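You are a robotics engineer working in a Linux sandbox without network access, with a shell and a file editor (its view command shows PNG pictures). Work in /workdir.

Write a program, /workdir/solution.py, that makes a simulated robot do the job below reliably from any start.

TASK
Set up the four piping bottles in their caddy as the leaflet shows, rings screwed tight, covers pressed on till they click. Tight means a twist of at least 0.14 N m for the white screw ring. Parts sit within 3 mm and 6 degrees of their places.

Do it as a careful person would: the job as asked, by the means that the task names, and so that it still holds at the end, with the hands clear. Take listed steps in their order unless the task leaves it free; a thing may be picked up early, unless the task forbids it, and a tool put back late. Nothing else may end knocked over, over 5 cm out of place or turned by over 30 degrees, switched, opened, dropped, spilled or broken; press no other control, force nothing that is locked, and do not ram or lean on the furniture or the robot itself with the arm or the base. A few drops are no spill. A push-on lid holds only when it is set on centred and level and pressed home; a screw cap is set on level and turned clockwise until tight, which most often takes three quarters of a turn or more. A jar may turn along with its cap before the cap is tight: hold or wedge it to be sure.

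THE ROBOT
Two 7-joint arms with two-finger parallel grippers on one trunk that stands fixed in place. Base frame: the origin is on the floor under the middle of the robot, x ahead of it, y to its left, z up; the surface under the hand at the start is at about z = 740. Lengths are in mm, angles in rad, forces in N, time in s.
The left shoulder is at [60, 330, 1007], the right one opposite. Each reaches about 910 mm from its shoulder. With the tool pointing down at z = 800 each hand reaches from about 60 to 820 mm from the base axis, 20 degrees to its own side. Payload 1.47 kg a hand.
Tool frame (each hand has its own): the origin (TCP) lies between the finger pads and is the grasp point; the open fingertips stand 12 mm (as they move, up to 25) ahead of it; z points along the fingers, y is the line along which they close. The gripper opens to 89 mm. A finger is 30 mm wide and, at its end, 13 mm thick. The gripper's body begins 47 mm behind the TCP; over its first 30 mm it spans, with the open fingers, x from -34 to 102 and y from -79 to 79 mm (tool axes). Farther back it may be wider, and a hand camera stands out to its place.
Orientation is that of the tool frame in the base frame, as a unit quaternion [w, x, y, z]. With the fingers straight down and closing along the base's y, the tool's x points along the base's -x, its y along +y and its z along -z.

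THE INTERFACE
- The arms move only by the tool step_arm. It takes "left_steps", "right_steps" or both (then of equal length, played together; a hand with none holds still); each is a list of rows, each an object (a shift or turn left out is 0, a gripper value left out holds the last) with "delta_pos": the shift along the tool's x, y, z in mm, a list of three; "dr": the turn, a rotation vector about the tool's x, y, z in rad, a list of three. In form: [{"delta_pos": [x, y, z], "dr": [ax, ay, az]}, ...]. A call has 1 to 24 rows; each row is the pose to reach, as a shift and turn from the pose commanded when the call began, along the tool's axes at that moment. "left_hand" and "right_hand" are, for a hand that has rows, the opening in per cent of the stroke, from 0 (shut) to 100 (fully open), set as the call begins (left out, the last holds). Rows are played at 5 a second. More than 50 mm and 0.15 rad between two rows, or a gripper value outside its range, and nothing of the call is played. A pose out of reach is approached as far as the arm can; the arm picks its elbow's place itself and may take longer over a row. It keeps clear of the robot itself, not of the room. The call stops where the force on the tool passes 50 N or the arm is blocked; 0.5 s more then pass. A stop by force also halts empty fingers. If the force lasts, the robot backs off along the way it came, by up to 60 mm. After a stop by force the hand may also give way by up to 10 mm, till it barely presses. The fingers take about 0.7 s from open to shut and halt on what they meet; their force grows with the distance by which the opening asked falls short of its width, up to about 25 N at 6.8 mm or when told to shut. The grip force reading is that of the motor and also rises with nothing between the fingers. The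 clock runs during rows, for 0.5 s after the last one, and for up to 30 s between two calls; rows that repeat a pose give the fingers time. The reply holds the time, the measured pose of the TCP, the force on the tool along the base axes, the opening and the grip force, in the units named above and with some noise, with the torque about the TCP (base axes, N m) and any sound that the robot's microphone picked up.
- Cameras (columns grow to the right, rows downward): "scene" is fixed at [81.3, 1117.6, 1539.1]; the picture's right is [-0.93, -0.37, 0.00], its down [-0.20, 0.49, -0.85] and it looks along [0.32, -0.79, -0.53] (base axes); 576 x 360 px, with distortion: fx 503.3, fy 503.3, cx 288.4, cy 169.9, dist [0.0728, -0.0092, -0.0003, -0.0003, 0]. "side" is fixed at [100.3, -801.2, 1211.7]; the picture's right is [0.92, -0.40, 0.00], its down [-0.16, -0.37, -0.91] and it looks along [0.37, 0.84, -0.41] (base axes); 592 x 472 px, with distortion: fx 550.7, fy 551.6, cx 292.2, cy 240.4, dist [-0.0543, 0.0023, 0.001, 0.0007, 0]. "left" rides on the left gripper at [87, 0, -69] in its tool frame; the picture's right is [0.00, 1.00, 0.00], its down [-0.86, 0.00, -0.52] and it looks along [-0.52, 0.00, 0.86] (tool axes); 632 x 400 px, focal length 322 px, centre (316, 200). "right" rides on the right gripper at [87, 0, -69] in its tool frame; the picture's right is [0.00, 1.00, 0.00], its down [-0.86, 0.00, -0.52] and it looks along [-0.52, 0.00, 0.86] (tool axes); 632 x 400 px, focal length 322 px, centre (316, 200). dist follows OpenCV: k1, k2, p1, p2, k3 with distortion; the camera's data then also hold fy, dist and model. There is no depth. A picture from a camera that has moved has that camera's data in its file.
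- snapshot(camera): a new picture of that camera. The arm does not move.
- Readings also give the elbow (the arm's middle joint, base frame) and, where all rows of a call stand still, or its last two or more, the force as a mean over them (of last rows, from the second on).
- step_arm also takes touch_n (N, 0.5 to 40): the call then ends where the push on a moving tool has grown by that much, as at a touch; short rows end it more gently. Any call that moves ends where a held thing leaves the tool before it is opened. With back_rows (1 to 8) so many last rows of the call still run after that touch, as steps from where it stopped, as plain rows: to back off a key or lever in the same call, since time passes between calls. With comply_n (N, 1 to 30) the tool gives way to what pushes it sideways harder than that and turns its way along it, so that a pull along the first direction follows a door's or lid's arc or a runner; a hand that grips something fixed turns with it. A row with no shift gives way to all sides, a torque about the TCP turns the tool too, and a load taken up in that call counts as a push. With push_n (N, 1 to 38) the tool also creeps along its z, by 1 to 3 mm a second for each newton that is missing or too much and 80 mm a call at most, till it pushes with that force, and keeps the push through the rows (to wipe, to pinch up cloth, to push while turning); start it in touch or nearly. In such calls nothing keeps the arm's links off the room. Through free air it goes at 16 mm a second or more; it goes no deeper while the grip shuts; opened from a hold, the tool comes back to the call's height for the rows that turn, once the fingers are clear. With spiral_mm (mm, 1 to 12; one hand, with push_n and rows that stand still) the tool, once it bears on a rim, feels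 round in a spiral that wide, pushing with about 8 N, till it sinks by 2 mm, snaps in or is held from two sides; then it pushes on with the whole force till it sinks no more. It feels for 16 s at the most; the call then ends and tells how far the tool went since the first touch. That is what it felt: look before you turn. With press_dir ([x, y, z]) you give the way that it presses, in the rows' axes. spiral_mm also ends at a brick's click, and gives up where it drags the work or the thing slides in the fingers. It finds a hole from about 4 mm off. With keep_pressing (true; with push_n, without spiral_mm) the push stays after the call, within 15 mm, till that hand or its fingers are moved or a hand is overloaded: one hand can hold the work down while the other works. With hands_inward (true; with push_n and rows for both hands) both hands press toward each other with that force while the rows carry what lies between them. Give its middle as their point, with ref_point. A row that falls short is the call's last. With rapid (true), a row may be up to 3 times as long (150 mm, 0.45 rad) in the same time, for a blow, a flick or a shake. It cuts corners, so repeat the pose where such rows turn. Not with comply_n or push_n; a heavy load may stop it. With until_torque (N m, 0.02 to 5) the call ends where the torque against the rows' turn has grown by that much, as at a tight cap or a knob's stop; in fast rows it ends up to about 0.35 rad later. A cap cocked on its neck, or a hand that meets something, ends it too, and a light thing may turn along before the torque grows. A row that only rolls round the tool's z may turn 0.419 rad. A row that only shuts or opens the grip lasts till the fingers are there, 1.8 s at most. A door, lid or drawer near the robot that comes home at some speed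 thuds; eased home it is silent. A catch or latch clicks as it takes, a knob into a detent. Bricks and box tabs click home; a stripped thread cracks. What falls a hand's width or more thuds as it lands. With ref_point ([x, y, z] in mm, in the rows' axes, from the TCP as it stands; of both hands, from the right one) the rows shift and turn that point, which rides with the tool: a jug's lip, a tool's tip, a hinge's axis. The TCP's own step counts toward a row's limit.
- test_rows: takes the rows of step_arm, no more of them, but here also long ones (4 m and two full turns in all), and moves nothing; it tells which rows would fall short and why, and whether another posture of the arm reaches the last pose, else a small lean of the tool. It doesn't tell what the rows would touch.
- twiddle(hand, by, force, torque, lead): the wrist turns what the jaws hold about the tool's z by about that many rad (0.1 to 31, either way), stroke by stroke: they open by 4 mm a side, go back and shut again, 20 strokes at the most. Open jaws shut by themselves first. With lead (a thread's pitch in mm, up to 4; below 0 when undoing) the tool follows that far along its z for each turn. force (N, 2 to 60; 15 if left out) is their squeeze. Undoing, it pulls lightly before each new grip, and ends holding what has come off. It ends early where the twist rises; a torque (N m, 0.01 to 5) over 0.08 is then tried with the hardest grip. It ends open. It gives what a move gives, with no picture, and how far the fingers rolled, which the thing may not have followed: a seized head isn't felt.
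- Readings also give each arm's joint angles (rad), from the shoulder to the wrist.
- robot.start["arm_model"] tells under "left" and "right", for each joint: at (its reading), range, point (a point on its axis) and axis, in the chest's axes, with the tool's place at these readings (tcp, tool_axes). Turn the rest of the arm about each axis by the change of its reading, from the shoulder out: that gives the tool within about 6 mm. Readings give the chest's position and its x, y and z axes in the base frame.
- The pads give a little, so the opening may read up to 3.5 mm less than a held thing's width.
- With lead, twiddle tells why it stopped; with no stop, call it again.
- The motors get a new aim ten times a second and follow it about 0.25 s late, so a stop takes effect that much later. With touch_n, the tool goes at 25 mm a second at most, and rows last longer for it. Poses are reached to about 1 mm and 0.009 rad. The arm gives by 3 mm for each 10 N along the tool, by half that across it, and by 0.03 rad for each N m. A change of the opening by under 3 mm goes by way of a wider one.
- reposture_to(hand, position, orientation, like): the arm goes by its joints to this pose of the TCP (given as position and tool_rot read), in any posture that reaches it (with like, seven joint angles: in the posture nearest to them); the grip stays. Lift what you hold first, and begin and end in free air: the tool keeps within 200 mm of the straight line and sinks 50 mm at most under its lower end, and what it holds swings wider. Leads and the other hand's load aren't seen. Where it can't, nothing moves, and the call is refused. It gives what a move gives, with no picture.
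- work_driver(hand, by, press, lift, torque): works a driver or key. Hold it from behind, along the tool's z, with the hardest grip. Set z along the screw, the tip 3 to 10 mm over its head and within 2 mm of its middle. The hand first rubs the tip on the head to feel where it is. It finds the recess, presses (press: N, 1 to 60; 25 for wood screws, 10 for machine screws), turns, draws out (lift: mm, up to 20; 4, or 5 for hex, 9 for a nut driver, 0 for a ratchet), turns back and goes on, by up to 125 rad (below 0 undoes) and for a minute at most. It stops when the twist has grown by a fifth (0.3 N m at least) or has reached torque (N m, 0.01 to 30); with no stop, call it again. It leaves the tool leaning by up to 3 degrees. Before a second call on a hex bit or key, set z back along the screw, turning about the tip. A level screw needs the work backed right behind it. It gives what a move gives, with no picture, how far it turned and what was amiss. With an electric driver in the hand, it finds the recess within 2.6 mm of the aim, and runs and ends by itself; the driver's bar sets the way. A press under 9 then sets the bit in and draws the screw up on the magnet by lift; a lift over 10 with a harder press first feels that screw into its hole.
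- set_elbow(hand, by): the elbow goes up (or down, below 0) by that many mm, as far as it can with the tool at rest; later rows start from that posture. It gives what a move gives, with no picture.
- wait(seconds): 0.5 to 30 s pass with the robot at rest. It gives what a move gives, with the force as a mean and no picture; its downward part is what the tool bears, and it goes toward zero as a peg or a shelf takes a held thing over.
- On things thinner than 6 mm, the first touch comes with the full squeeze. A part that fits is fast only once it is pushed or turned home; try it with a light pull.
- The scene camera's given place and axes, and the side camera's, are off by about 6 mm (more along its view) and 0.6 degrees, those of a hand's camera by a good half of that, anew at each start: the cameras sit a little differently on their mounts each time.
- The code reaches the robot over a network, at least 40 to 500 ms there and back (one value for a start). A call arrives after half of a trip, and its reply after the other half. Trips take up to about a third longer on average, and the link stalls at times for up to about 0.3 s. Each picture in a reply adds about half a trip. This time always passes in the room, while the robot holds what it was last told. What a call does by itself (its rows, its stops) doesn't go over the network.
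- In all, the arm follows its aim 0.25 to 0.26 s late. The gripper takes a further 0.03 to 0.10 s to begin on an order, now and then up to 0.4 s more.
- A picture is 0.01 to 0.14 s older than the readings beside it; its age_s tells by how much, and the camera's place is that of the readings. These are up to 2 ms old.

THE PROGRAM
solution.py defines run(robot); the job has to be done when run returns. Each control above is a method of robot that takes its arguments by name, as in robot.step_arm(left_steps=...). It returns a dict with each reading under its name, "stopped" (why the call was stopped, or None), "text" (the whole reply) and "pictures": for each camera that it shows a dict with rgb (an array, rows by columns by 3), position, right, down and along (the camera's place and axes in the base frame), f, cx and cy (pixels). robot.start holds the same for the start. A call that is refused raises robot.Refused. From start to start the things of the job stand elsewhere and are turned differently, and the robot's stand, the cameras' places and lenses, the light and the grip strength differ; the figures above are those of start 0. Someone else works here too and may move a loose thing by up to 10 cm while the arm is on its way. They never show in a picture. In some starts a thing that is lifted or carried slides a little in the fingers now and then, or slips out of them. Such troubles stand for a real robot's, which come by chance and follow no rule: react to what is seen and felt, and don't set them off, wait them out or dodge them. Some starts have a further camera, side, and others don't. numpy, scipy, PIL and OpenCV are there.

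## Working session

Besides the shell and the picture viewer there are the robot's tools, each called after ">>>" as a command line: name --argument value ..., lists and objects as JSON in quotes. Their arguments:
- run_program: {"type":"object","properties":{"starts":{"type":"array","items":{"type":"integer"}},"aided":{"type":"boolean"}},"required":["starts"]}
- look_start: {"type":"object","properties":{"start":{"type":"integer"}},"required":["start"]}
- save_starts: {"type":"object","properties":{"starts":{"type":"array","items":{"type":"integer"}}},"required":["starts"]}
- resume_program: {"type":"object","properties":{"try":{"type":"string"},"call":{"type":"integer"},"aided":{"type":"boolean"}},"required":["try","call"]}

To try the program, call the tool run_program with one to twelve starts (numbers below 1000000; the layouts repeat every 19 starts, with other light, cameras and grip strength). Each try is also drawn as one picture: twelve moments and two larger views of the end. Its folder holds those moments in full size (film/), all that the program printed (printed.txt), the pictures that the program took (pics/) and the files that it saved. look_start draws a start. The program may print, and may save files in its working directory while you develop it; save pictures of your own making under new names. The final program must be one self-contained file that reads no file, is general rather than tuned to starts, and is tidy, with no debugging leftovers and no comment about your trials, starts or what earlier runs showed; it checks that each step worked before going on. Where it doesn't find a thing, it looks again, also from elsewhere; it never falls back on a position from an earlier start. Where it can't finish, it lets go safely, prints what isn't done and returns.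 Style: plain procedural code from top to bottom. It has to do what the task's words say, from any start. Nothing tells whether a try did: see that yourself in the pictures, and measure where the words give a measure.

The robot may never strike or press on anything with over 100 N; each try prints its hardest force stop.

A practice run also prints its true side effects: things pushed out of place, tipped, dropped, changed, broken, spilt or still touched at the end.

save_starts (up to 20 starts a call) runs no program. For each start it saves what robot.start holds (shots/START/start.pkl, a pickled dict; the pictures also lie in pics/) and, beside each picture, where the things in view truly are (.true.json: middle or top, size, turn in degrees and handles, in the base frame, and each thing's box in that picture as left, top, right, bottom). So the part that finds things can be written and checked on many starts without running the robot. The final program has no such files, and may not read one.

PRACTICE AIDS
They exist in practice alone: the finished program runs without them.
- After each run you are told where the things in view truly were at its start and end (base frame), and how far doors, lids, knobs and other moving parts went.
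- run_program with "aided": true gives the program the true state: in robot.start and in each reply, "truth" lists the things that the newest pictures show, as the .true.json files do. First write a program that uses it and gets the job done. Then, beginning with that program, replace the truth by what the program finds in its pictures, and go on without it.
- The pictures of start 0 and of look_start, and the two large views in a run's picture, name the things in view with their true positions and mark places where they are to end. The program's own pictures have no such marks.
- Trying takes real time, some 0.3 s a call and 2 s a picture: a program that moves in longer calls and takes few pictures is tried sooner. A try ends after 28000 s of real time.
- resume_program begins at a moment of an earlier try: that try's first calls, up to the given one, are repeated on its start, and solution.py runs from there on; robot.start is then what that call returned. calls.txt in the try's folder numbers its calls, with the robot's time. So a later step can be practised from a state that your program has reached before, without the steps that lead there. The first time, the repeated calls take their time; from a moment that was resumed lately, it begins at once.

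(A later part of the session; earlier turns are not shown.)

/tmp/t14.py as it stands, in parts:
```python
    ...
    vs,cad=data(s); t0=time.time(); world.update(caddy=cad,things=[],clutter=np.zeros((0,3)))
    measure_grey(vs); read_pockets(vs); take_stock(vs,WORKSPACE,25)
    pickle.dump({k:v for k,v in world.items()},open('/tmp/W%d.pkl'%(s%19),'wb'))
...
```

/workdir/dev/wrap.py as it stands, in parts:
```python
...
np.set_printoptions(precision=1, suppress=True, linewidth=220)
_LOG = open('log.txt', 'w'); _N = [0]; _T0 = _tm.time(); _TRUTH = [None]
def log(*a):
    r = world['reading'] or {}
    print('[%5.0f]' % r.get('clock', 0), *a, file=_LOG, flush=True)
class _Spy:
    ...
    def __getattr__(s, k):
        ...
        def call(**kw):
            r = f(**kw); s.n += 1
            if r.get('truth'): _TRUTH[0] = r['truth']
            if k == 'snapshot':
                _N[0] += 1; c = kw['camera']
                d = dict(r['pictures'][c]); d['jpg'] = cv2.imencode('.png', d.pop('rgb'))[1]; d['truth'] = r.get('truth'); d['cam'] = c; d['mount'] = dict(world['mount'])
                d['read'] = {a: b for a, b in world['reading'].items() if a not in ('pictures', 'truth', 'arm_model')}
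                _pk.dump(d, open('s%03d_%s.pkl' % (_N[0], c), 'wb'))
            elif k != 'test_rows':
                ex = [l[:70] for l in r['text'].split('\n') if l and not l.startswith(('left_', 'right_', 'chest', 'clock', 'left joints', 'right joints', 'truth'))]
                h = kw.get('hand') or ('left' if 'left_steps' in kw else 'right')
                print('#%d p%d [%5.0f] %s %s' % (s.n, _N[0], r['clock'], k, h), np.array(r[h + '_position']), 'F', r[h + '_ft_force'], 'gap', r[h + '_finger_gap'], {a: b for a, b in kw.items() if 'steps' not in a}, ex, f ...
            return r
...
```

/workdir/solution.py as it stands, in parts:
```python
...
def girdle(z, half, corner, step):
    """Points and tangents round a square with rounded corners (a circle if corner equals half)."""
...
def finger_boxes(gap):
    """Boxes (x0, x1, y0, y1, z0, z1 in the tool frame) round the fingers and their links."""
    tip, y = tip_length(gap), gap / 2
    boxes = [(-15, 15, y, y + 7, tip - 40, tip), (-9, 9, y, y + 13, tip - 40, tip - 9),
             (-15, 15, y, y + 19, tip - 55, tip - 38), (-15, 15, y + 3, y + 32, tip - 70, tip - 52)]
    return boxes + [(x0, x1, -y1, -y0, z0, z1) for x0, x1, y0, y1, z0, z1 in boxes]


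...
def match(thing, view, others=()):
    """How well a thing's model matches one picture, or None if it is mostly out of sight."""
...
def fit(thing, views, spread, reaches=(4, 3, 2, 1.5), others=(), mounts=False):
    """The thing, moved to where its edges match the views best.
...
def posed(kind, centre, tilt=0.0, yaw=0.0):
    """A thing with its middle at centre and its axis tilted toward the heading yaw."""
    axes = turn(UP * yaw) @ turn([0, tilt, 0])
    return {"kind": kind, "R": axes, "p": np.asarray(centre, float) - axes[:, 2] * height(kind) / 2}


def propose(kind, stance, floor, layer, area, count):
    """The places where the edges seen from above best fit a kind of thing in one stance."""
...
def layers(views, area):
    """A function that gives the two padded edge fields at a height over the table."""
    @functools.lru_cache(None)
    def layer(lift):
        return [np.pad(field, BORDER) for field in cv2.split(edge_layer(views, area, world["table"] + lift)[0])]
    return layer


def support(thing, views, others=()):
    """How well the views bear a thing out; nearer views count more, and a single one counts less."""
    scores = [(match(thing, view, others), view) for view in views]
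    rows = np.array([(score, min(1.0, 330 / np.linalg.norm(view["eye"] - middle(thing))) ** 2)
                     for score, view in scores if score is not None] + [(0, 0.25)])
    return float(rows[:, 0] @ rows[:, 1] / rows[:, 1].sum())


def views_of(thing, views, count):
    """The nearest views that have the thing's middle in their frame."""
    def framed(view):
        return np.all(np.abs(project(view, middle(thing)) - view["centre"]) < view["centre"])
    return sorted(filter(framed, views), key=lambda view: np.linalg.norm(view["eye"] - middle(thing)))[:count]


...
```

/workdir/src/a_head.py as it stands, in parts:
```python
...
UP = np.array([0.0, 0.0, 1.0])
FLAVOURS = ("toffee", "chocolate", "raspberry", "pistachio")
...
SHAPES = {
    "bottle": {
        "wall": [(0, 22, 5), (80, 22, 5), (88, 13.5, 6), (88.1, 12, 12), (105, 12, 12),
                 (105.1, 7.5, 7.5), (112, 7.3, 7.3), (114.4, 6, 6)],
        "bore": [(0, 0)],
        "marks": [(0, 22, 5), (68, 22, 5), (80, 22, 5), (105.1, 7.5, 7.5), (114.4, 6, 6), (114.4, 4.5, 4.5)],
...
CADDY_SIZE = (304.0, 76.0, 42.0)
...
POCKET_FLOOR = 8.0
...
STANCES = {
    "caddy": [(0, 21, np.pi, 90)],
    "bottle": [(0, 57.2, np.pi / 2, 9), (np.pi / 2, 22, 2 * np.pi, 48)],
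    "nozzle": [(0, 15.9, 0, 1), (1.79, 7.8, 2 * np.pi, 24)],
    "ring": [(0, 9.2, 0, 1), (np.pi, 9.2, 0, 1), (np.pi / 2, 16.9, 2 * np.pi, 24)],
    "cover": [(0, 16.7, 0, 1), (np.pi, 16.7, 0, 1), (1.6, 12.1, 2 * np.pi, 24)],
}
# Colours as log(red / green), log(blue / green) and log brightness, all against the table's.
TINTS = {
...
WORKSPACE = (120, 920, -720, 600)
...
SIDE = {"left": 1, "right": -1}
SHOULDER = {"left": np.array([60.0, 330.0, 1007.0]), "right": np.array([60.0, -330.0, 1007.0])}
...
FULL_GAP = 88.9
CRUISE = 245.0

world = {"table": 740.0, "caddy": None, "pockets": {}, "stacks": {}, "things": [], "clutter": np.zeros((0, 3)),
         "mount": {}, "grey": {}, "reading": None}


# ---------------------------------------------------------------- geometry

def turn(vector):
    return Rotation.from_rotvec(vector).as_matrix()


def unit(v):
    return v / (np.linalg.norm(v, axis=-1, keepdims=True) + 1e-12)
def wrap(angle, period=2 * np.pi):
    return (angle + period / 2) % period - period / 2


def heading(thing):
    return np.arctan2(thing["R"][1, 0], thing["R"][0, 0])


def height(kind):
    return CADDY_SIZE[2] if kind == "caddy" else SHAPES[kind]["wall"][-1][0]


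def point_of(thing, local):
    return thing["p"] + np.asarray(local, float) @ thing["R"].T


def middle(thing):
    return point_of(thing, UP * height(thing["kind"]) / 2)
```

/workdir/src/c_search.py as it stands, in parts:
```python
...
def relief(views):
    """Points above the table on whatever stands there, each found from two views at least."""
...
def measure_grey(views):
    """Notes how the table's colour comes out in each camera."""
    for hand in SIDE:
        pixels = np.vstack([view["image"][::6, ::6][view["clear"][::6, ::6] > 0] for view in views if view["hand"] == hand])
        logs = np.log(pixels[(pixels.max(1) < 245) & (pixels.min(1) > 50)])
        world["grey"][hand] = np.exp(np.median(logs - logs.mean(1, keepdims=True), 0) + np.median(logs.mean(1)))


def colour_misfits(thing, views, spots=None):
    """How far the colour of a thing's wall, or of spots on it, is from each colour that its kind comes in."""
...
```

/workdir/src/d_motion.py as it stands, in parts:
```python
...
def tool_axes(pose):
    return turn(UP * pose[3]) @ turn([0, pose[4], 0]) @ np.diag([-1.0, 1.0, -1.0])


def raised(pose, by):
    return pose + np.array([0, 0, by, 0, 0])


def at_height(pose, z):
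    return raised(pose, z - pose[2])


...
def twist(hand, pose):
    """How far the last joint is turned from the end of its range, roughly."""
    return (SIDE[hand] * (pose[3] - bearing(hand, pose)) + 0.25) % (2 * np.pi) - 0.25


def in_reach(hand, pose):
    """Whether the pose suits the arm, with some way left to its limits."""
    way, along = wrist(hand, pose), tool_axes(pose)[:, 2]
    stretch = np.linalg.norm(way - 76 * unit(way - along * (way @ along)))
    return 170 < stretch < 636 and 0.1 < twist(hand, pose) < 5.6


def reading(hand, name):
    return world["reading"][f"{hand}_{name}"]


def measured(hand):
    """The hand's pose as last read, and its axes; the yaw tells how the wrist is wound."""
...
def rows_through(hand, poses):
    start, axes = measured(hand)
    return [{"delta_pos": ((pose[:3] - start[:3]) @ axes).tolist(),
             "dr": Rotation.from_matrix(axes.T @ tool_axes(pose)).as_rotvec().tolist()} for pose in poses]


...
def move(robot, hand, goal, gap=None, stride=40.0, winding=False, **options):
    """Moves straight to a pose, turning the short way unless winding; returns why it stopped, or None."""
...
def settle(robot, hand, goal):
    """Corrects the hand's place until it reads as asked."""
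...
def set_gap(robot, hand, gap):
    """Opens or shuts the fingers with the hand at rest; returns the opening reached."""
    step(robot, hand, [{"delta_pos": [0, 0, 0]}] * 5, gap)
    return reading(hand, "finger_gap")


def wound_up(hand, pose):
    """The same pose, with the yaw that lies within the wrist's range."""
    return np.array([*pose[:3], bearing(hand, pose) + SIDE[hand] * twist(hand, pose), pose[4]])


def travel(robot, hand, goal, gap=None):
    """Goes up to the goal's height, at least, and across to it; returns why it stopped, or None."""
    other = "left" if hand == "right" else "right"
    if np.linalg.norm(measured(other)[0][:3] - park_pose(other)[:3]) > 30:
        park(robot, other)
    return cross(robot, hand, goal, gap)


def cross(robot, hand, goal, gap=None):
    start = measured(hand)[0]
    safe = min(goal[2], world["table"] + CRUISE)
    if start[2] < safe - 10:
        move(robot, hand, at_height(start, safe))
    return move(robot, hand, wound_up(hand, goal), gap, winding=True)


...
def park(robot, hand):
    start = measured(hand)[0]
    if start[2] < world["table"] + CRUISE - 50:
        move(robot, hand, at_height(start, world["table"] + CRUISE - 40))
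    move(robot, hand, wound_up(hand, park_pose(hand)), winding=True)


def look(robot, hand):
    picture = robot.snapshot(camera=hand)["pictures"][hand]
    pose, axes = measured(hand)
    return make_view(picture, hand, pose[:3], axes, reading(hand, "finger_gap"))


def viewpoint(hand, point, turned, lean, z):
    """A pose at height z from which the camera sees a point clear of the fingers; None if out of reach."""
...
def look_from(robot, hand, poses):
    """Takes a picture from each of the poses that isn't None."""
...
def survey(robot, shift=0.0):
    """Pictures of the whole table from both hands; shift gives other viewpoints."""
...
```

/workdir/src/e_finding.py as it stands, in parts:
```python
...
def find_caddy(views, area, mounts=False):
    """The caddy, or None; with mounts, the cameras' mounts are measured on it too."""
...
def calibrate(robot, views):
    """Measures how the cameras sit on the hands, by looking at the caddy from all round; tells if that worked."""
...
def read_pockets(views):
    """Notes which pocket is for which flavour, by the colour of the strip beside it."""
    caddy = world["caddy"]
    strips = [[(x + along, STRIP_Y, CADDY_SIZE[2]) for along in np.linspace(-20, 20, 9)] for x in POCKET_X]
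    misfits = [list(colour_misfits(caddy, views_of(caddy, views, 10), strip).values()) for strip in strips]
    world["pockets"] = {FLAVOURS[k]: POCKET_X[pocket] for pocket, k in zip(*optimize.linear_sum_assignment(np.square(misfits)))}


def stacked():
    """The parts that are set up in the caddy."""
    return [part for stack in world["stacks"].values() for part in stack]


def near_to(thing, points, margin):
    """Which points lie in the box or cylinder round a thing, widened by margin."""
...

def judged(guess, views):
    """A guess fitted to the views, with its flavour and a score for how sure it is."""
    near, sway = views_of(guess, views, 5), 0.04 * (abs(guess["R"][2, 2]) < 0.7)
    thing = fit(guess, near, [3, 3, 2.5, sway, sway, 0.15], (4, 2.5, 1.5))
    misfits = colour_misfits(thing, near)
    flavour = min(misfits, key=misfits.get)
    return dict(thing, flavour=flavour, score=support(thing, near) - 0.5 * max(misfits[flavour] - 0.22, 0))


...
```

```bash
cd /workdir; python3 - <<'E'
s=open('src/a_head.py').read()
s=s.replace('''    "ring": [(0, 9.2, 0, 1), (np.pi, 9.2, 0, 1), (np.pi / 2, 16.9, 2 * np.pi, 24)],
    "cover": [(0, 16.7, 0, 1), (np.pi, 16.7, 0, 1), (1.6, 12.1, 2 * np.pi, 24)],
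}
''','''    "ring": [(0, 9.2, 0, 1), (np.pi / 2, 16.9, np.pi, 12)],
    "cover": [(0, 16.7, 0, 1), (np.pi / 2, 12.1, np.pi, 12)],
}
# The score from which a find is taken for true.
SURE = {"bottle": 0.45, "cover": 0.5, "ring": 0.47, "nozzle": 0.4}
''')
s=s.replace('''CRUISE = 245.0
''','''CRUISE = 245.0
PAD = 15.0
LEAN_RANGE = (-0.6, 1.17)

# For each kind: its width between the fingers, the height on it of the pads' middle, the height of
# its foot over the bottle's when it is put on, and the tilt from which it rights itself on the table.
WIDTH = {"bottle": 44.0, "nozzle": 19.5, "ring": 33.5, "cover": 24.0}
GRIP_HEIGHT = {"bottle": 69.0, "nozzle": 15.0, "ring": 14.0, "cover": 21.0}
SEAT = {"nozzle": 106.0, "ring": 101.0, "cover": 110.0}
RIGHTING = {"bottle": 0.03, "nozzle": 0.42, "ring": 0.3, "cover": 0.1}
TIGHT_RING_SEAT = 92.0
RING_TORQUE, RING_PITCH = 0.2, 2.0
''')
s=s.replace('''"pockets": {}, "stacks": {}, "things": []''','''"pockets": {}, "stacks": {flavour: [] for flavour in FLAVOURS},
         "things": []''').replace('''np.zeros((0, 3)),
         "mount"''','''np.zeros((0, 3)), "mount"''')
open('src/a_head.py','w').write(s)
s=open('src/e_finding.py').read()
s=s[:s.index('def judged')]+'''def is_sure(thing):
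    return thing["score"] >= SURE[thing["kind"]]


def screens(thing):
    """The tall things that may hide a thing."""
    return stacked() + [other for other in world["things"] if other["kind"] == "bottle" and is_sure(other)
                        and not near_to(other, middle(thing), 0)]


def judged(guess, views):
    """A guess fitted to the views, either way up, with its flavour and a score for how sure it is."""
    near, others, tried = views_of(guess, views, 5), screens(guess), []
    sway = 0.04 * (abs(guess["R"][2, 2]) < 0.7)
    for flip in (0, np.pi) if guess["kind"] in ("ring", "cover") else (0,):
        axes = guess["R"] @ turn([0, flip, 0])
        thing = dict(guess, R=axes, p=middle(guess) - axes[:, 2] * height(guess["kind"]) / 2)
        thing = fit(thing, near, [3, 3, 2.5, sway, sway, 0.15], (4, 2.5, 1.5), others)
        tried.append((support(thing, near, others) - 0.02 * (axes[2, 2] < -0.7), thing))
    score, thing = max(tried, key=lambda row: row[0])
    misfits = colour_misfits(thing, near)
    flavour = min(misfits, key=misfits.get)
    return dict(thing, flavour=flavour, score=score - 0.5 * max(misfits[flavour] - 0.25, 0))


def clash(thing, other):
    """Whether two finds can't both be true."""
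    if thing.get("flavour") and (thing["kind"], thing["flavour"]) == (other["kind"], other.get("flavour")):
        return True
    return near_to(thing, middle(other), 5) or near_to(other, middle(thing), 5)


def note(thing):
    """Enters a find among the loose parts, unless something surer speaks against it."""
    rivals = [other for other in world["things"] if clash(thing, other)]
    if thing["score"] > max([0.25] + [other["score"] for other in rivals]) and not any(
            clash(thing, other) for other in [world["caddy"]] + stacked()):
        world["things"] = [other for other in world["things"] if not clash(thing, other)] + [thing]


def forget(part):
    world["things"] = [other for other in world["things"] if other is not part]


def known_things():
    return [world["caddy"]] + stacked() + list(filter(is_sure, world["things"]))


def take_stock(views, area, count):
    """Brings the loose parts and the clutter in an area up to date, from up to count guesses for each stance."""
    for thing in list(world["things"]):
        x, y, _ = middle(thing)
        seen = [view for view in views_of(thing, views, 5) if match(thing, view, screens(thing)) is not None]
        if area[0] < x < area[1] and area[2] < y < area[3] and len(seen) > 1:
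            forget(thing)
            note(judged(thing, views))
    layer = layers(views, area)
    for kind in SURE:
        for stance in STANCES[kind]:
            guesses = (guess for guess in propose(kind, stance, layer, area)
                       if not any(clash(guess, other) for other in known_things()))
            for _ in range(count):
                complete = sum(thing["kind"] == kind for thing in known_things()) >= len(FLAVOURS)
                guess = None if complete else next(guesses, None)
                if guess is None:
                    break
                note(judged(guess, views))
    points = np.vstack([world["clutter"], relief(views)])
    points = points[~np.any([near_to(thing, points, 13) for thing in known_things()], axis=0)]
    points = np.unique(np.round(points / 2) * 2, axis=0)
    world["clutter"] = points[spatial.KDTree(points).query(points, 5)[0][:, -1] < 6]


def look_round(robot, point):
    """Takes stock of the neighbourhood of a point from three sides."""
    hand = min(SIDE, key=lambda hand: np.linalg.norm(point - SHOULDER[hand]))
    views = look_from(robot, hand, [viewpoint(hand, point, turned, lean, world["table"] + 200)
                                    for turned, lean in ((1.7, 0.0), (0.4, 0.2), (0.4, -0.25))])
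    take_stock(views, (point[0] - 130, point[0] + 130, point[1] - 130, point[1] + 130), 15)
    log('round', point, [show(t) for t in world["things"] if np.linalg.norm(middle(t) - point) < 130])


def find(robot, kind, flavour):
    """A loose part for this flavour's bottle, as just seen from close by; None if it can't be found."""
    for shift in (None, 70.0, -70.0):
        if shift:
            take_stock(survey(robot, shift), WORKSPACE, 120)
            log('survey', [show(t) for t in world["things"]])
        looked = []
        for _ in range(10):
            parts = [part for part in world["things"] if part["kind"] == kind and part["flavour"] in (None, flavour)]
            for part in filter(is_sure, parts):
                if looked and np.linalg.norm(middle(part) - looked[-1]) < 35:
                    return part
            parts = [part for part in parts
                     if is_sure(part) or all(np.linalg.norm(middle(part) - spot) > 35 for spot in looked)]
            if not parts:
                break
            looked.append(middle(max(parts, key=lambda part: (1, part["p"][1]) if is_sure(part) else (0, part["score"]))))
            look_round(robot, looked[-1])
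    return None


def find_caddy_again(robot, hand):
    """Looks for the caddy round its last known place with a free hand, and moves its stacks along with it."""
    old = world["caddy"]
    x, y, z = point_of(old, UP * CADDY_SIZE[2])
    views = look_from(robot, hand, [viewpoint(hand, (x + dx, y + dy, z), 0.4, 0.15, world["table"] + CRUISE)
                                    for dx, dy in ((-70, -90), (70, -90), (70, 90), (-70, 90))])
    stacks, world["stacks"] = world["stacks"], {}
    new = find_caddy(views, (x - 180, x + 180, y - 180, y + 180))
    world["stacks"] = stacks
    if new is not None:
        move_caddy(new)
    return new is not None


def move_caddy(new):
    old, world["caddy"] = world["caddy"], new
    for part in stacked():
        part["p"], part["R"] = point_of(new, (part["p"] - old["p"]) @ old["R"]), new["R"] @ old["R"].T @ part["R"]
'''
open('src/e_finding.py','w').write(s)
E
cat > src/f_planning.py <<'E'


# ---------------------------------------------------------------- planning

def box_points(box, spacing):
    """Points on the faces of a box (x0, x1, y0, y1, z0, z1)."""
    lines = [np.linspace(low, high, 2 + int((high - low) / spacing)) for low, high in zip(box[::2], box[1::2])]
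    points = np.array(list(itertools.product(*lines)))
    return points[np.any((points == box[::2]) | (points == box[1::2]), axis=1)]


@functools.lru_cache(None)
def hand_points(gap):
    """Points on the hand and wrist, in the tool frame."""
    body = [(-22, 22, -79, 79, -110, -47), (-36, 36, -50, 50, -130, -47), (36, 104, -30, 30, -110, -47),
            (-48, 48, -48, 48, -290, -130)]
    return np.vstack([box_points(box, 8) for box in finger_boxes(gap)] + [box_points(box, 22) for box in body])


def skin(thing):
    """Points on a thing's outside."""
    if thing["kind"] == "caddy":
        length, width, top = CADDY_SIZE
        return point_of(thing, box_points((-length / 2, length / 2, -width / 2, width / 2, 0, top), 6))
    wall = np.array(SHAPES[thing["kind"]]["wall"]).T
    return point_of(thing, np.vstack([girdle(z, np.interp(z, wall[0], wall[1]), np.interp(z, wall[0], wall[2]), 5)[0]
                                      for z in np.linspace(0, wall[0, -1], 2 + int(wall[0, -1] / 5))]))


def obstacles(*ignored):
    """A search tree of points on all that stands on the table, the clutter filled down to it."""
    clutter = np.vstack([world["clutter"] - UP * drop for drop in np.arange(0.0, 200.0, 6.0)])
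    things = [thing for thing in known_things() if not any(thing is other for other in ignored)]
    return spatial.KDTree(np.vstack([clutter[clutter[:, 2] > world["table"] + 2]] + [skin(thing) for thing in things]))


def clearance(tree, pose, gap):
    """How near the hand comes to an obstacle at this pose; counted up to 30 mm."""
    points = pose[:3] + hand_points(round(gap)) @ tool_axes(pose).T
    return min(30.0, tree.query(points, distance_upper_bound=30)[0].min())


def lowest(pose, gap):
    return pose[2] + (hand_points(round(gap)) @ tool_axes(pose)[2]).min()


def carry_height(kind):
    return world["table"] + (CRUISE if kind == "bottle" else CRUISE - 25)


def pose_cost(hand, pose, kind, tree, gap):
    """How awkward a pose is to come down to; infinite if it can't be done."""
    if not (in_reach(hand, pose) and in_reach(hand, at_height(pose, carry_height(kind)))):
        return np.inf
    room = clearance(tree, pose, gap)
    return np.inf if room < 2.5 else 300 / room + 3 * abs(twist(hand, pose) - 1.0)


def in_tool(part, place, axes):
    """A part's pose in the frame of a tool."""
    return dict(part, R=axes.T @ part["R"], p=(part["p"] - place) @ axes, held=True)


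def in_base(grip, place, axes):
    return dict(grip, R=axes @ grip["R"], p=place + axes @ grip["p"])


def upright_lean(grip):
    """The lean of the hand at which the held part is upright."""
    return np.arctan2(grip["R"][0, 2], -grip["R"][2, 2])


def seat_point(kind, flavour):
    """Where a part's foot comes to rest on this flavour's stack."""
    if kind == "bottle":
        return point_of(world["caddy"], (world["pockets"][flavour], 0, POCKET_FLOOR))
    return world["stacks"][flavour][0]["p"] + UP * SEAT[kind]


def seat_pose(grip, flavour, yaw):
    """The hand's pose, at about this yaw, that has the held part on its seat."""
    pose = np.array([0, 0, 0, yaw, upright_lean(grip)])
    if grip["kind"] == "bottle":
        pose[3] += wrap(heading(world["caddy"]) - heading(in_base(grip, pose[:3], tool_axes(pose))), np.pi / 2)
    pose[:3] = seat_point(grip["kind"], flavour) - tool_axes(pose) @ grip["p"]
    return pose


def plan_seat(hand, grip, flavour, tree):
    """The cost of the best pose for putting the held part on its seat, and that pose."""
    kind = grip["kind"]
    if abs(upright_lean(grip)) > 0.5:
        return np.inf, None
    yaws = heading(world["caddy"]) + np.arange(0, 2 * np.pi, np.pi / (2 if kind == "bottle" else 6))
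    poses = [seat_pose(grip, flavour, yaw) for yaw in yaws]
    return min(((pose_cost(hand, pose, kind, tree, WIDTH[kind] + 10), pose) for pose in poses), key=lambda row: row[0])


def seat_obstacles(flavour, *ignored):
    return obstacles(*ignored, *world["stacks"][flavour])


def grip_poses(part):
    """The poses from which the fingers could close on a part."""
    kind, axis = part["kind"], part["R"][:, 2]
    lying, floor = abs(axis[2]) < 0.7, skin(part)[:, 2].min()
    if lying:
        yaws, leans = np.arctan2(axis[1], axis[0]) + np.array([0, np.pi]), (0, -0.24, 0.24, -0.45, 0.45)
    else:
        yaws = heading(part) + np.arange(0, 2 * np.pi, np.pi / (2 if kind == "bottle" else 12))
        leans = (0, -0.15, 0.15, -0.3, 0.3, -0.45, 0.45)
    along = GRIP_HEIGHT[kind] + 2.5 * lying if axis[2] > -0.7 else height(kind) - GRIP_HEIGHT[kind]
    for yaw, lean in itertools.product(yaws, leans):
        pose = np.array([*point_of(part, UP * along), yaw, lean])
        pose[:3] -= PAD * tool_axes(pose)[:, 2]
        yield raised(pose, max(0, floor + 2 - lowest(pose, WIDTH[kind])))


def righting_lean(grip, lean):
    """The lean that takes a part picked up at this lean a step toward upright; None if there is none."""
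    wanted = upright_lean(grip) if abs(wrap(upright_lean(grip) - lean)) < 2.4 else lean + np.pi / 2
    possible = np.clip(wanted, *LEAN_RANGE)
    return possible if abs(wanted - possible) <= RIGHTING[grip["kind"]] else None


def plan_pick(part, flavour, failed):
    """The best hand, pose and opening for taking a part, or None; poses like the failed ones are avoided."""
    kind, plans, seat_costs = part["kind"], [], {}
    tree, seat_tree = obstacles(part), seat_obstacles(flavour, part)
    for hand, pose in itertools.product(SIDE, grip_poses(part)):
        cost, gap = min((pose_cost(hand, pose, kind, tree, WIDTH[kind] + 2 * play) + 100 / play, WIDTH[kind] + 2 * play)
                        for play in (4, 7, 12))
        if cost == np.inf:
            continue
        grip = in_tool(part, pose[:3], tool_axes(pose))
        if part["R"][2, 2] < 0.7:
            cost += 150 * (righting_lean(grip, pose[4]) is None)
        else:
            if (hand, pose[4]) not in seat_costs:
                seat_costs[hand, pose[4]] = min(plan_seat(hand, grip, flavour, seat_tree)[0], 150)
            cost += seat_costs[hand, pose[4]]
        cost += 80 * abs(pose[4]) + 100 * sum(
            np.linalg.norm(pose[:2] - other[:2]) < 25 and abs(wrap(pose[3] - other[3], np.pi)) < 0.5 for other in failed)
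        plans.append((cost, hand, pose, gap))
    return min(plans, key=lambda plan: plan[0])[1:] if plans else None


def plan_put_down(hand, grip, lean, flavour):
    """Poses for setting the held part down where there is room and its seat is within reach, the best first."""
    kind, tree, plans = grip["kind"], obstacles(), []
    seat = point_of(world["caddy"], (world["pockets"][flavour], 0, 0))
    shoulder = min(SHOULDER.values(), key=lambda shoulder: np.linalg.norm(shoulder - seat))
    spots = np.array(list(itertools.product(np.arange(250, 700, 25), np.arange(-450, 451, 25), [world["table"] + 4])))
    spots = spots[world["ground"].find_simplex(spots[:, :2]) >= 0]
    room = tree.query(spots)[0]
    costs = 2000 / np.clip(room, 1, 70) + np.maximum(np.linalg.norm((spots - shoulder)[:, :2], axis=1) - 600, 0)
    for cost, spot in zip(costs[room > 35], spots[room > 35]):
        for turned in (0.6, 1.8, 2.6, 3.1, 3.7):
            pose = np.array([*spot, np.arctan2(*(spot - SHOULDER[hand])[1::-1]) + SIDE[hand] * turned, lean])
            part = in_base(grip, pose[:3], tool_axes(pose))
            pose[:2] += (spot - middle(part))[:2]
            pose[2] += spot[2] - min(skin(part)[:, 2].min(), lowest(pose, WIDTH[kind]))
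            plans.append((cost + pose_cost(hand, raised(pose, 4), kind, tree, WIDTH[kind] + 20), pose))
    return [pose for cost, pose in sorted(plans, key=lambda plan: plan[0]) if cost < np.inf]
E
cat > src/g_handling.py <<'E'


# ---------------------------------------------------------------- handling

def holds(hand, kind):
    return abs(reading(hand, "finger_gap") - WIDTH[kind]) < 4.5


def held(hand, grip):
    """The held part, in the base frame."""
    pose, axes = measured(hand)
    return in_base(grip, pose[:3], axes)


def lower(robot, hand, goal, touch=4.0, stride=5.0, gap=None):
    """Feels the way to a pose; returns how far above it the hand has come to rest."""
    stopped = move(robot, hand, goal, gap, stride, touch_n=touch)
    log('lower', hand, 'left %.1f' % (measured(hand)[0][2] - goal[2]), stopped and stopped[:50], reading(hand, "ft_force"))
    return measured(hand)[0][2] - goal[2]


def rise(robot, hand, by, stride=40.0):
    move(robot, hand, raised(measured(hand)[0], by), stride=stride)


def let_go(robot, hand, gap):
    """Opens the fingers and draws them straight up, clear of the part."""
    set_gap(robot, hand, gap)
    rise(robot, hand, 70, 10)


def measure_grip(hand, grip, view):
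    """The held part's pose in the tool frame as a view shows it; None if it doesn't show there."""
    axes, tried = np.kron(np.eye(2), measured(hand)[1]), []
    spread = axes @ np.diag(np.square([4, 0.5, 4, 0.02, 0.12, 0.02])) @ axes.T
    for slide, swing in ((0, 0), (5, 0), (10, 0), (0, -0.2), (0, 0.2)):
        pad = UP * PAD
        guess = dict(grip, R=turn([0, swing, 0]) @ grip["R"], p=pad + turn([0, swing, 0]) @ (grip["p"] - pad))
        part = held(hand, guess)
        part = fit(dict(part, p=part["p"] - UP * slide), [view], spread, (8, 4, 3, 2, 1.5))
        tried.append((match(part, view) - 0.02 * bool(slide or swing), part))
    score, part = max(tried, key=lambda row: row[0])
    new = in_tool(part, view["tcp"], view["tool"])
    log('grip', '%.2f' % score, new["p"], 'was', grip["p"], 'axis', 100 * new["R"][:, 2], 'was', 100 * grip["R"][:, 2], ['%.2f' % t[0] for t in tried])
    keep('grip', view, [part])
    return new if score > 0.25 else None


def pick(robot, hand, part, pose, gap):
    """Takes a part and lifts it; returns its pose in the tool frame, or None with the hand empty and clear."""
    kind, lying = part["kind"], abs(part["R"][2, 2]) < 0.7
    hover = raised(pose, skin(part)[:, 2].max() + 25 - lowest(pose, gap))
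    travel(robot, hand, at_height(pose, carry_height(kind)), gap)
    if lower(robot, hand, hover) > 5:
        return None
    view = look(robot, hand)
    seen = fit(part, [view], [3, 3, 0.5, 0, 0, 0.05], (8, 4, 2, 1.5), screens(part))
    shift, score = middle(seen) - middle(part), match(seen, view, screens(part))
    log('hover', show(part), 'shift', shift, 'match', score)
    keep('hover', view, [seen])
    if np.linalg.norm(shift) > 8 or (score is not None and score < 0.5 * part["score"]):
        return None
    pose = pose + [*shift[:2], 0, wrap(heading(seen) - heading(part)) * (lying or kind == "bottle"), 0]
    settle(robot, hand, at_height(pose, hover[2]))
    if lower(robot, hand, pose, stride=4) > 4:
        return None
    if lying:
        lower(robot, hand, raised(pose, -6), 2.5, 1.0)
        pose = at_height(pose, measured(hand)[0][2] + 2)
        move(robot, hand, pose)
    settle(robot, hand, pose)
    set_gap(robot, hand, 0)
    place, axes = measured(hand)
    grip = in_tool(seen, place[:3], axes)
    grip["p"][1] -= middle(grip)[1]
    log('closed', reading(hand, "finger_gap"), reading(hand, "gripper_force"), place[:3] - pose[:3])
    if not holds(hand, kind):
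        let_go(robot, hand, gap)
        return None
    rise(robot, hand, 25, 5)
    if holds(hand, kind):
        move(robot, hand, at_height(pose, carry_height(kind)), stride=20)
    return grip if holds(hand, kind) else None


def put_down(robot, hand, grip, flavour):
    """Sets the held part down on a free spot, upright if it can be turned so."""
    kind, lean = grip["kind"], measured(hand)[0][4]
    grip = measure_grip(hand, grip, look(robot, hand)) or grip
    righted = righting_lean(grip, lean)
    for pose in plan_put_down(hand, grip, lean if righted is None else righted, flavour)[:30]:
        start, over = measured(hand)[0], wound_up(hand, at_height(pose, carry_height(kind)))
        way = [start + (over - start) * share for share in np.linspace(0.125, 1, 8)] + [raised(pose, 80), pose]
        reply = robot.test_rows(**{hand + "_steps": rows_through(hand, way)})
        log('put down', pose * [1, 1, 1, 57.3, 57.3], hand + " hand would fall short" in reply and reply["text"][:200])
        if hand + " hand would fall short" not in reply:
            break
    else:
        return False
    cross(robot, hand, over)
    if holds(hand, kind):
        move(robot, hand, raised(pose, 50), stride=20)
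        lower(robot, hand, raised(pose, 6))
        lower(robot, hand, raised(pose, -12), 2.5, 1.5)
    centre = middle(held(hand, grip))
    if holds(hand, kind):
        set_gap(robot, hand, WIDTH[kind] + 20)
        pose, axes = measured(hand)
        move(robot, hand, pose - np.append(15 * axes[:, 2], [0, 0]), stride=5)
        rise(robot, hand, 70, 10)
    move(robot, hand, over)
    move(robot, hand, np.array([*over[:4], 0]))
    note(dict(posed(kind, (*centre[:2], world["table"] + height(kind) / 2)), flavour=grip["flavour"], score=SURE[kind]))
    return True


def locate_seat(flavour, views, carried=()):
    """Corrects the place of the caddy, or of this flavour's bottle once it is in; tells whether it shows there."""
    stack = world["stacks"][flavour]
    old = stack[0] if stack else world["caddy"]
    others = [part for part in stacked() if part is not old] + list(carried)
    new = fit(old, views, [2, 2, 0.3, 0, 0, 0.02], (8, 4, 2, 1.5), others)
    scores = [match(new, view, others) for view in views]
    log('seat', new["kind"], new["p"] - old["p"], scores)
    keep('seat', views[-1], [new], others)
    if min([score for score in scores if score is not None], default=0) < 0.25:
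        return False
    if not stack:
        move_caddy(new)
    for part in stack[::-1]:
        part["p"] = part["p"] + new["p"] - old["p"]
    return True


def come_over(robot, hand, grip, flavour):
    """Brings the held part close over its seat and measures both; returns the grip and the seat's pose, or None."""
    kind = grip["kind"]
    for _ in range(3):
        pose = plan_seat(hand, grip, flavour, seat_obstacles(flavour))[1]
        if pose is None or not holds(hand, kind):
            return None
        travel(robot, hand, at_height(pose, carry_height(kind)))
        views = [look(robot, hand)]
        if locate_seat(flavour, views, [held(hand, grip)]):
            top = skin(world["stacks"][flavour][min(1, len(world["stacks"][flavour]) - 1)] if kind != "bottle" else world["caddy"])[:, 2].max()
            lift = top + 35 - seat_point(kind, flavour)[2]
            for _ in range(3):
                lower(robot, hand, raised(pose, lift))
                views = [look(robot, hand)]
                grip = holds(hand, kind) and (measure_grip(hand, grip, views[0]) or grip)
                if not grip or not locate_seat(flavour, views, [held(hand, grip)]):
                    break
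                old, pose = pose, seat_pose(grip, flavour, pose[3])
                if np.linalg.norm(pose[:3] - old[:3]) < 4 and abs(pose[4] - old[4]) < 0.06:
                    settle(robot, hand, raised(pose, lift - 22))
                    return grip, pose
        if not grip or not find_caddy_again(robot, other_hand(hand)):
            return None
    return None


def press(robot, hand, goal, force):
    """Pushes down toward a pose with up to this force; tells whether something snapped."""
    move(robot, hand, goal, stride=1.0, touch_n=force)
    log('press', 'left %.1f' % (measured(hand)[0][2] - goal[2]), reading(hand, "ft_force"), "snap" in world["reading"]["text"])
    return "snap" in world["reading"]["text"]


def insert(robot, hand, grip, flavour):
    """Puts the held part on its seat and lets go; tells whether it did."""
    kind = grip["kind"]
    for _ in range(4):
        found = come_over(robot, hand, grip, flavour)
        if found is None:
            return False
        grip, pose = found
        short = lower(robot, hand, raised(pose, -5), 6.0 if kind == "bottle" else 3.5, 3.0) - 5
        if not holds(hand, kind):
            return False
        if short < (11 if kind == "cover" else 4):
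            if kind == "cover":
                press(robot, hand, raised(pose, -9), 26)
            let_go(robot, hand, WIDTH[kind] + 10)
            return True
        rise(robot, hand, 45, 10)
    return False


def seated(robot, hand, kind, flavour):
    """The part on its seat as the hand's camera sees it from here, or None if it isn't there."""
    stack, view = world["stacks"][flavour], look(robot, hand)
    others = [part for part in stacked() if not any(part is own for own in stack)]
    guess = {"kind": kind, "flavour": flavour if kind in ("bottle", "cover") else None,
             "p": seat_point(kind, flavour), "R": world["caddy"]["R"]}
    spread = [1.5, 1.5, 0.3, 0, 0, 0.03] if kind == "bottle" else [0.3, 0.3, 4, 0, 0, 0]
    part = fit(guess, [view], spread, (8, 4, 2, 1.5), others)
    score = match(part, view, others)
    log('seated', kind, part["p"] - guess["p"], score)
    keep('seated', view, [part], others)
    return part if score is not None and score > 0.25 else None


def set_up(robot, kind, flavour):
    """Finds a part and puts it on this flavour's stack; tells whether it is there."""
    failed = []
    for _ in range(8):
        mark(kind, flavour)
        part = find(robot, kind, flavour)
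        plan = part and plan_pick(part, flavour, failed)
        if not plan:
            return False
        hand, pose, gap = plan
        log('plan', hand, pose * [1, 1, 1, 57.3, 57.3], gap, 'room %.1f' % clearance(obstacles(part), pose, gap))
        grip = pick(robot, hand, part, pose, gap)
        if grip is None:
            failed.append(pose)
            continue
        forget(part)
        if plan_seat(hand, grip, flavour, seat_obstacles(flavour))[0] < np.inf and insert(robot, hand, grip, flavour):
            new = seated(robot, hand, kind, flavour)
            if new is not None:
                world["stacks"][flavour].append(new)
                return True
        elif holds(hand, kind):
            if not put_down(robot, hand, grip, flavour):
                return False
        else:
            note(part)
    return False


def come_down_on(robot, part, flavour, pad_height, gap):
    """Brings an upright hand over a part on a stack; returns the hand and its pose with the pads at this height."""
    tree = seat_obstacles(flavour)
    poses = [np.array([*part["p"][:2], part["p"][2] + pad_height + PAD, yaw, 0]) for yaw in np.arange(0, 2 * np.pi, 0.2)]
    cost, hand, pose = min(((pose_cost(hand, pose, part["kind"], tree, gap) + 20 * abs(twist(hand, pose) - 2.9)
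                             + np.linalg.norm(pose[:3] - SHOULDER[hand]) / 5, hand, pose)
                            for hand, pose in itertools.product(SIDE, poses)), key=lambda row: row[0])
    travel(robot, hand, at_height(pose, carry_height(part["kind"])), gap)
    if not locate_seat(flavour, [look(robot, hand)]):
        return None
    pose[:2] = part["p"][:2]
    settle(robot, hand, raised(pose, 45))
    return hand, pose


def tighten(robot, flavour):
    """Screws down the ring on this flavour's bottle; tells whether it is tight."""
    bottle, _, ring = world["stacks"][flavour]
    for _ in range(4):
        mark('tighten', flavour)
        found = come_down_on(robot, ring, flavour, GRIP_HEIGHT["ring"], WIDTH["ring"] + 14)
        if found is None:
            find_caddy_again(robot, "right")
            continue
        hand, pose = found
        tight = False
        if lower(robot, hand, pose, stride=4) < 4:
            settle(robot, hand, pose)
            world["reading"] = robot.twiddle(hand=hand, by=31, force=15, torque=RING_TORQUE, lead=RING_PITCH)
            tight = "rose to the torque" in world["reading"]["text"]
            log('twiddle', [l for l in world["reading"]["text"].split("\n") if not l.startswith(("left", "right", "chest"))], measured(hand)[0][:3] - pose[:3])
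        let_go(robot, hand, WIDTH["ring"] + 14)
        view = look(robot, hand)
        tried = [fit(dict(ring, p=bottle["p"] + UP * seat), [view], [0.3, 0.3, 3, 0, 0, 0], (6, 4, 2, 1.5))
                 for seat in np.linspace(TIGHT_RING_SEAT, SEAT["ring"], 3)]
        ring["p"] = max(tried, key=lambda part: match(part, view) or 0)["p"]
        log('ring', ring["p"] - bottle["p"], match(ring, view))
        keep('ring', view, [ring])
        if tight and ring["p"][2] < bottle["p"][2] + TIGHT_RING_SEAT + 3:
            return True
    return False
E
cat > src/h_run.py <<'E'


# ---------------------------------------------------------------- the job

def get_bearings(robot):
    """Finds the caddy, measures the cameras and takes stock of the table; tells whether that worked."""
    for shift in (0.0, 70.0, -70.0):
        views = survey(robot, shift)
        world["caddy"] = find_caddy(views, WORKSPACE, True)
        if world["caddy"] is not None and calibrate(robot, views):
            measure_grey(views)
            read_pockets(views)
            take_stock(views, WORKSPACE, 120)
            world["ground"] = spatial.Delaunay(np.vstack([skin(thing)[::20, :2] for thing in known_things()]))
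            log('stock', world["caddy"]["p"], np.degrees(heading(world["caddy"])), [show(t) for t in world["things"]])
            return True
    return False


def do_job(robot):
    """Works through the leaflet; returns what isn't done."""
    if world["caddy"] is None and not get_bearings(robot):
        return "the caddy wasn't found"
    flavours = sorted(FLAVOURS, key=lambda flavour: -seat_point("bottle", flavour)[1])
    for level, kind in enumerate(("bottle", "nozzle", "ring", "cover")):
        for flavour in flavours * 2:
            if len(world["stacks"][flavour]) == level:
                set_up(robot, kind, flavour)
            if kind == "ring" and len(world["stacks"][flavour]) == 3 and not world["stacks"][flavour][2].get("tight"):
                world["stacks"][flavour][2]["tight"] = tighten(robot, flavour)
        missing = [flavour for flavour in flavours if len(world["stacks"][flavour]) == level]
        if missing:
            return f"no {kind} for {', '.join(missing)}, nor any later step"
    return None


def run(robot):
    world["reading"] = robot.start
    undone = do_job(robot)
    for hand in SIDE:
        park(robot, hand)
    print(f"Not done: {undone}." if undone else "All four bottles are set up.")
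E
python3 - <<'E'
s=open('/workdir/src/d_motion.py').read()
s=s.replace('''    other = "left" if hand == "right" else "right"
''','''    other = other_hand(hand)
''').replace('''def reading(hand, name):''','''def other_hand(hand):
    return "left" if hand == "right" else "right"


def reading(hand, name):''')
open('/workdir/src/d_motion.py','w').write(s)
s=open('/workdir/dev/wrap.py').read()
s=s.replace("r = f(**kw); s.n += 1","r = f(**kw); s.n += 1; _N[1] = s.n").replace("_N = [0]","_N = [0, 0]")
s=s.replace("print('[%5.0f]' % r.get('clock', 0)","print('[%4.0f #%d p%d]' % (r.get('clock', 0), _N[1], _N[0])")
s=s.replace("d['jpg'] = cv2.imencode('.png', d.pop('rgb'))[1]","d['jpg'] = cv2.imencode('.webp', d.pop('rgb'), [cv2.IMWRITE_WEBP_QUALITY, 101])[1]")
s+='''
def show(t):
    return '%s%s%s%.2f(%.0f,%.0f,%.0f)' % (t['kind'][0], 'ULD'[int(round(np.degrees(np.arccos(np.clip(t['R'][2, 2], -1, 1))) / 90))], (t.get('flavour') or '')[:2], t.get('score', 0), *middle(t))
def keep(tag, view, things, others=()):
    _pk.dump((things, list(others)), open('k%03d_%s.pk' % (_N[0], tag), 'wb'))
def mark(*a):
    log('=====', *a, 'real %.0f cpu %.0f' % (_tm.time() - _T0, _tm.process_time()))
    _pk.dump({k: v for k, v in world.items() if k != 'reading'}, open('w%04d.pk' % _N[1], 'wb'))
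_run = run
def run(robot):
    robot = _Spy(robot)
    if _STATE:
        import base64, zlib
        world.update(_pk.loads(zlib.decompress(base64.b64decode(_STATE)))); robot.n = _N[1] = _CALL
    try:
        (_MAIN or _run)(robot)
    except Exception:
        log(_tb.format_exc()); raise
    mark('end')
_MAIN = None
'''
open('/workdir/dev/wrap.py','w').write(s)
E
cat > dev/build.py <<'E'
"""build.py dev [runs/NNN_startS CALL] [main.py]  |  build.py final"""
import sys,glob,re,base64,zlib
src=''.join(open(f).read() for f in sorted(glob.glob('/workdir/src/[a-y]_*.py')))
a=sys.argv[1:]
if a[0]=='final':
    src=''.join(l for l in src.splitlines(True) if not re.match(r'\s+(log|keep|mark)\(',l))
else:
    src+=open('/workdir/dev/wrap.py').read()
    st,call=None,0
    if len(a)>2:
        call=int(a[2]); st=base64.b64encode(zlib.compress(open('/workdir/runs/%s/w%04d.pk'%(a[1],call),'rb').read())).decode()
    src+='_STATE, _CALL = %r, %d\n'%(st,call)
    if a[-1].endswith('.py'): src+=open(a[-1]).read()
open('/workdir/solution.py','w').write(src); compile(src,'solution.py','exec'); print(len(src.splitlines()),'lines')
E
cat >> dev/lib.py <<'E'
def log(*a): print(*a)
def keep(*a): pass
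def mark(*a): pass
def show(t):
    return '%s%s%s%.2f(%.0f,%.0f,%.0f)' % (t['kind'][0], 'ULD'[int(round(np.degrees(np.arccos(np.clip(t['R'][2, 2], -1, 1))) / 90))], (t.get('flavour') or '')[:2], t.get('score', 0), *middle(t))
E
python3 dev/build.py dev; python3 -c "
import cv2,numpy as np,time
a=cv2.imread('start0/pics/000_left.png');t=time.time();b=cv2.imencode('.webp',a,[cv2.IMWRITE_WEBP_QUALITY,101])[1];print(time.time()-t,len(b),(cv2.imdecode(b,1)==a).all());t=time.time();print(len(cv2.imencode('.png',a)[1]),time.time()-t)"; df -h /workdir | tail -1; du -sh runs
sed -i 's/take_stock(vs,WORKSPACE,25)/take_stock(vs,WORKSPACE,120)/' /tmp/t14.py
(OMP_NUM_THREADS=1 python3 /tmp/t14.py 19 20 21 22 23 24 25 26 27 28 > /tmp/o1.txt 2>&1 &) ; OMP_NUM_THREADS=1 timeout 560 python3 /tmp/t14.py 29 30 31 32 33 34 35 36 37; cat /tmp/o1.txt
```

```text
1421 lines
0.3592185974121094 219150 True
367175 0.020981788635253906
/dev/vda        252G  2.1G   80G   3% /
638M	runs
L10 22s tcrp b4:0.59 c3:0.69 r4:0.64 n4:0.48,0.49,0.46,0.43 | 2 cUpi0.73(364,-332) nU0.27(424,-553)
L11 20s tcrp b4:0.61 c3:0.72 r4:0.65 n4:0.54,0.49,0.51,0.49 | 1 cUpi0.71(263,-192)
L12 61s tcrp b4:0.59 c3:0.68 r4:0.54 n4:0.47,0.51,0.40,0.41L | 8 cLpi0.36(595,-464) nU0.30(887,43) nU0.35(901,83) nU0.25(915,126) nU0.26(878,3) nL0.26(376,-456)
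L13 34s tcrp b4:0.60 c3:0.69 r4:0.54 n4:0.52,0.53,0.49,0.45L | 9 cUpi0.75(611,-309) nU0.26(859,-185) nU0.27(863,-228) nU0.32(856,-143) nU0.28(810,101) nL0.29(637,-449)
L14 32s tcrp b4:0.63 c3:0.70 r4:0.63 n4:0.55,0.54,0.52,0.39L | 8 cUpi0.74(566,-159) nU0.28(255,574) nU0.28(696,-129) nL0.28(490,-499) nL0.28(278,-502) nL0.26(317,501)
L15 33s tcrp b4:0.59 c3:0.73 r4:0.64 n4:0.47,0.49,0.47,0.40 | 15 cUpi0.72(616,-363) nU0.26(428,-554) nU0.28(416,-240) nU0.25(898,124) nU0.26(833,237) nU0.26(909,83)
L16 17s tcrp b4:0.54 c3:0.68 r4:0.59 n4:0.44,0.48,0.47,0.43 | 1 cUpi0.75(438,19)
L17 16s tcrp b4:0.58 c3:0.64 r4:0.67 n4:0.43,0.54,0.50,0.46 | 1 cUpi0.72(643,-56)
L18 28s tcrp b4:0.57 c3:0.69 r4:0.63 n4:0.46,0.51,0.54,0.35L | 10 cUpi0.74(590,-181) nU0.34(726,-254) nU0.34(723,-213) nL0.29(489,-552) nL0.25(276,-560) nL0.26(362,-222)
L0 26s tcrp b4:0.59 c3:0.68 r4:0.57 n4:0.48,0.50,0.50,0.44L | 2 cUpi0.70(505,-149) nL0.26(369,-639)
L1 32s tcrp b4:0.61 c3:0.65 r4:0.55 n3:0.49,0.52,0.38 | 10 cUpi0.68(712,-464) nU0.28(414,-245) nU0.28(480,-304) nU0.26(414,-421) nU0.26(903,43) nU0.30(769,-718)
L2 19s tcrp b4:0.61 c3:0.66 r4:0.67 n4:0.49,0.51,0.44,0.50 | 2 cUpi0.69(658,-467) nU0.27(425,-550)
L3 31s tcrp b4:0.59 c3:0.68 r4:0.56 n4:0.51,0.47,0.52,0.36L | 10 cUpi0.71(713,-412) nU0.27(417,-242) nU0.27(862,-327) nU0.25(416,-418) nU0.30(770,-715) nL0.27(641,-549)
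L4 16s tcrp b4:0.57 c3:0.62 r4:0.65 n4:0.52,0.52,0.52,0.51 | 1 cUpi0.73(657,-166)
L5 16s tcrp b4:0.59 c3:0.68 r4:0.64 n4:0.51,0.49,0.50,0.49 | 1 cUpi0.69(715,-89)
L6 26s tcrp b4:0.59 c3:0.65 r4:0.59 n4:0.51,0.46,0.49,0.38L | 13 cUpi0.71(519,-520) nU0.37(320,570) nU0.28(319,413) nU0.26(326,-602) nU0.26(318,-292) nU0.30(814,-62)
L7 15s tcrp b4:0.58 c3:0.67 r4:0.62 n4:0.52,0.52,0.51,0.51 | 2 cUpi0.73(459,-141) nU0.36(320,569)
L8 21s tcrp b4:0.58 c3:0.73 r4:0.59 n4:0.51,0.52,0.46L,0.40L | 7 cUpi0.72(565,-88) nU0.28(377,-503) nU0.27(502,-618) nU0.25(795,-210) nU0.25(800,-68) nL0.25(590,-501)
L9 14s tcrp b4:0.57 c3:0.65 r4:0.65 n4:0.44,0.53,0.49,0.46 | 1 cUpi0.75(597,-67)
```

```bash
cd /workdir; sed -i "s/cv2.imencode('.webp', d.pop('rgb'), \[cv2.IMWRITE_WEBP_QUALITY, 101\])/cv2.imencode('.png', d.pop('rgb'))/" dev/wrap.py; python3 dev/build.py dev; (nohup sh -c 'sleep 100; ps aux --sort=-%cpu | head -8 > /tmp/ps.txt; free -m >> /tmp/ps.txt' >/dev/null 2>&1 &)
```

```text
1421 lines
```

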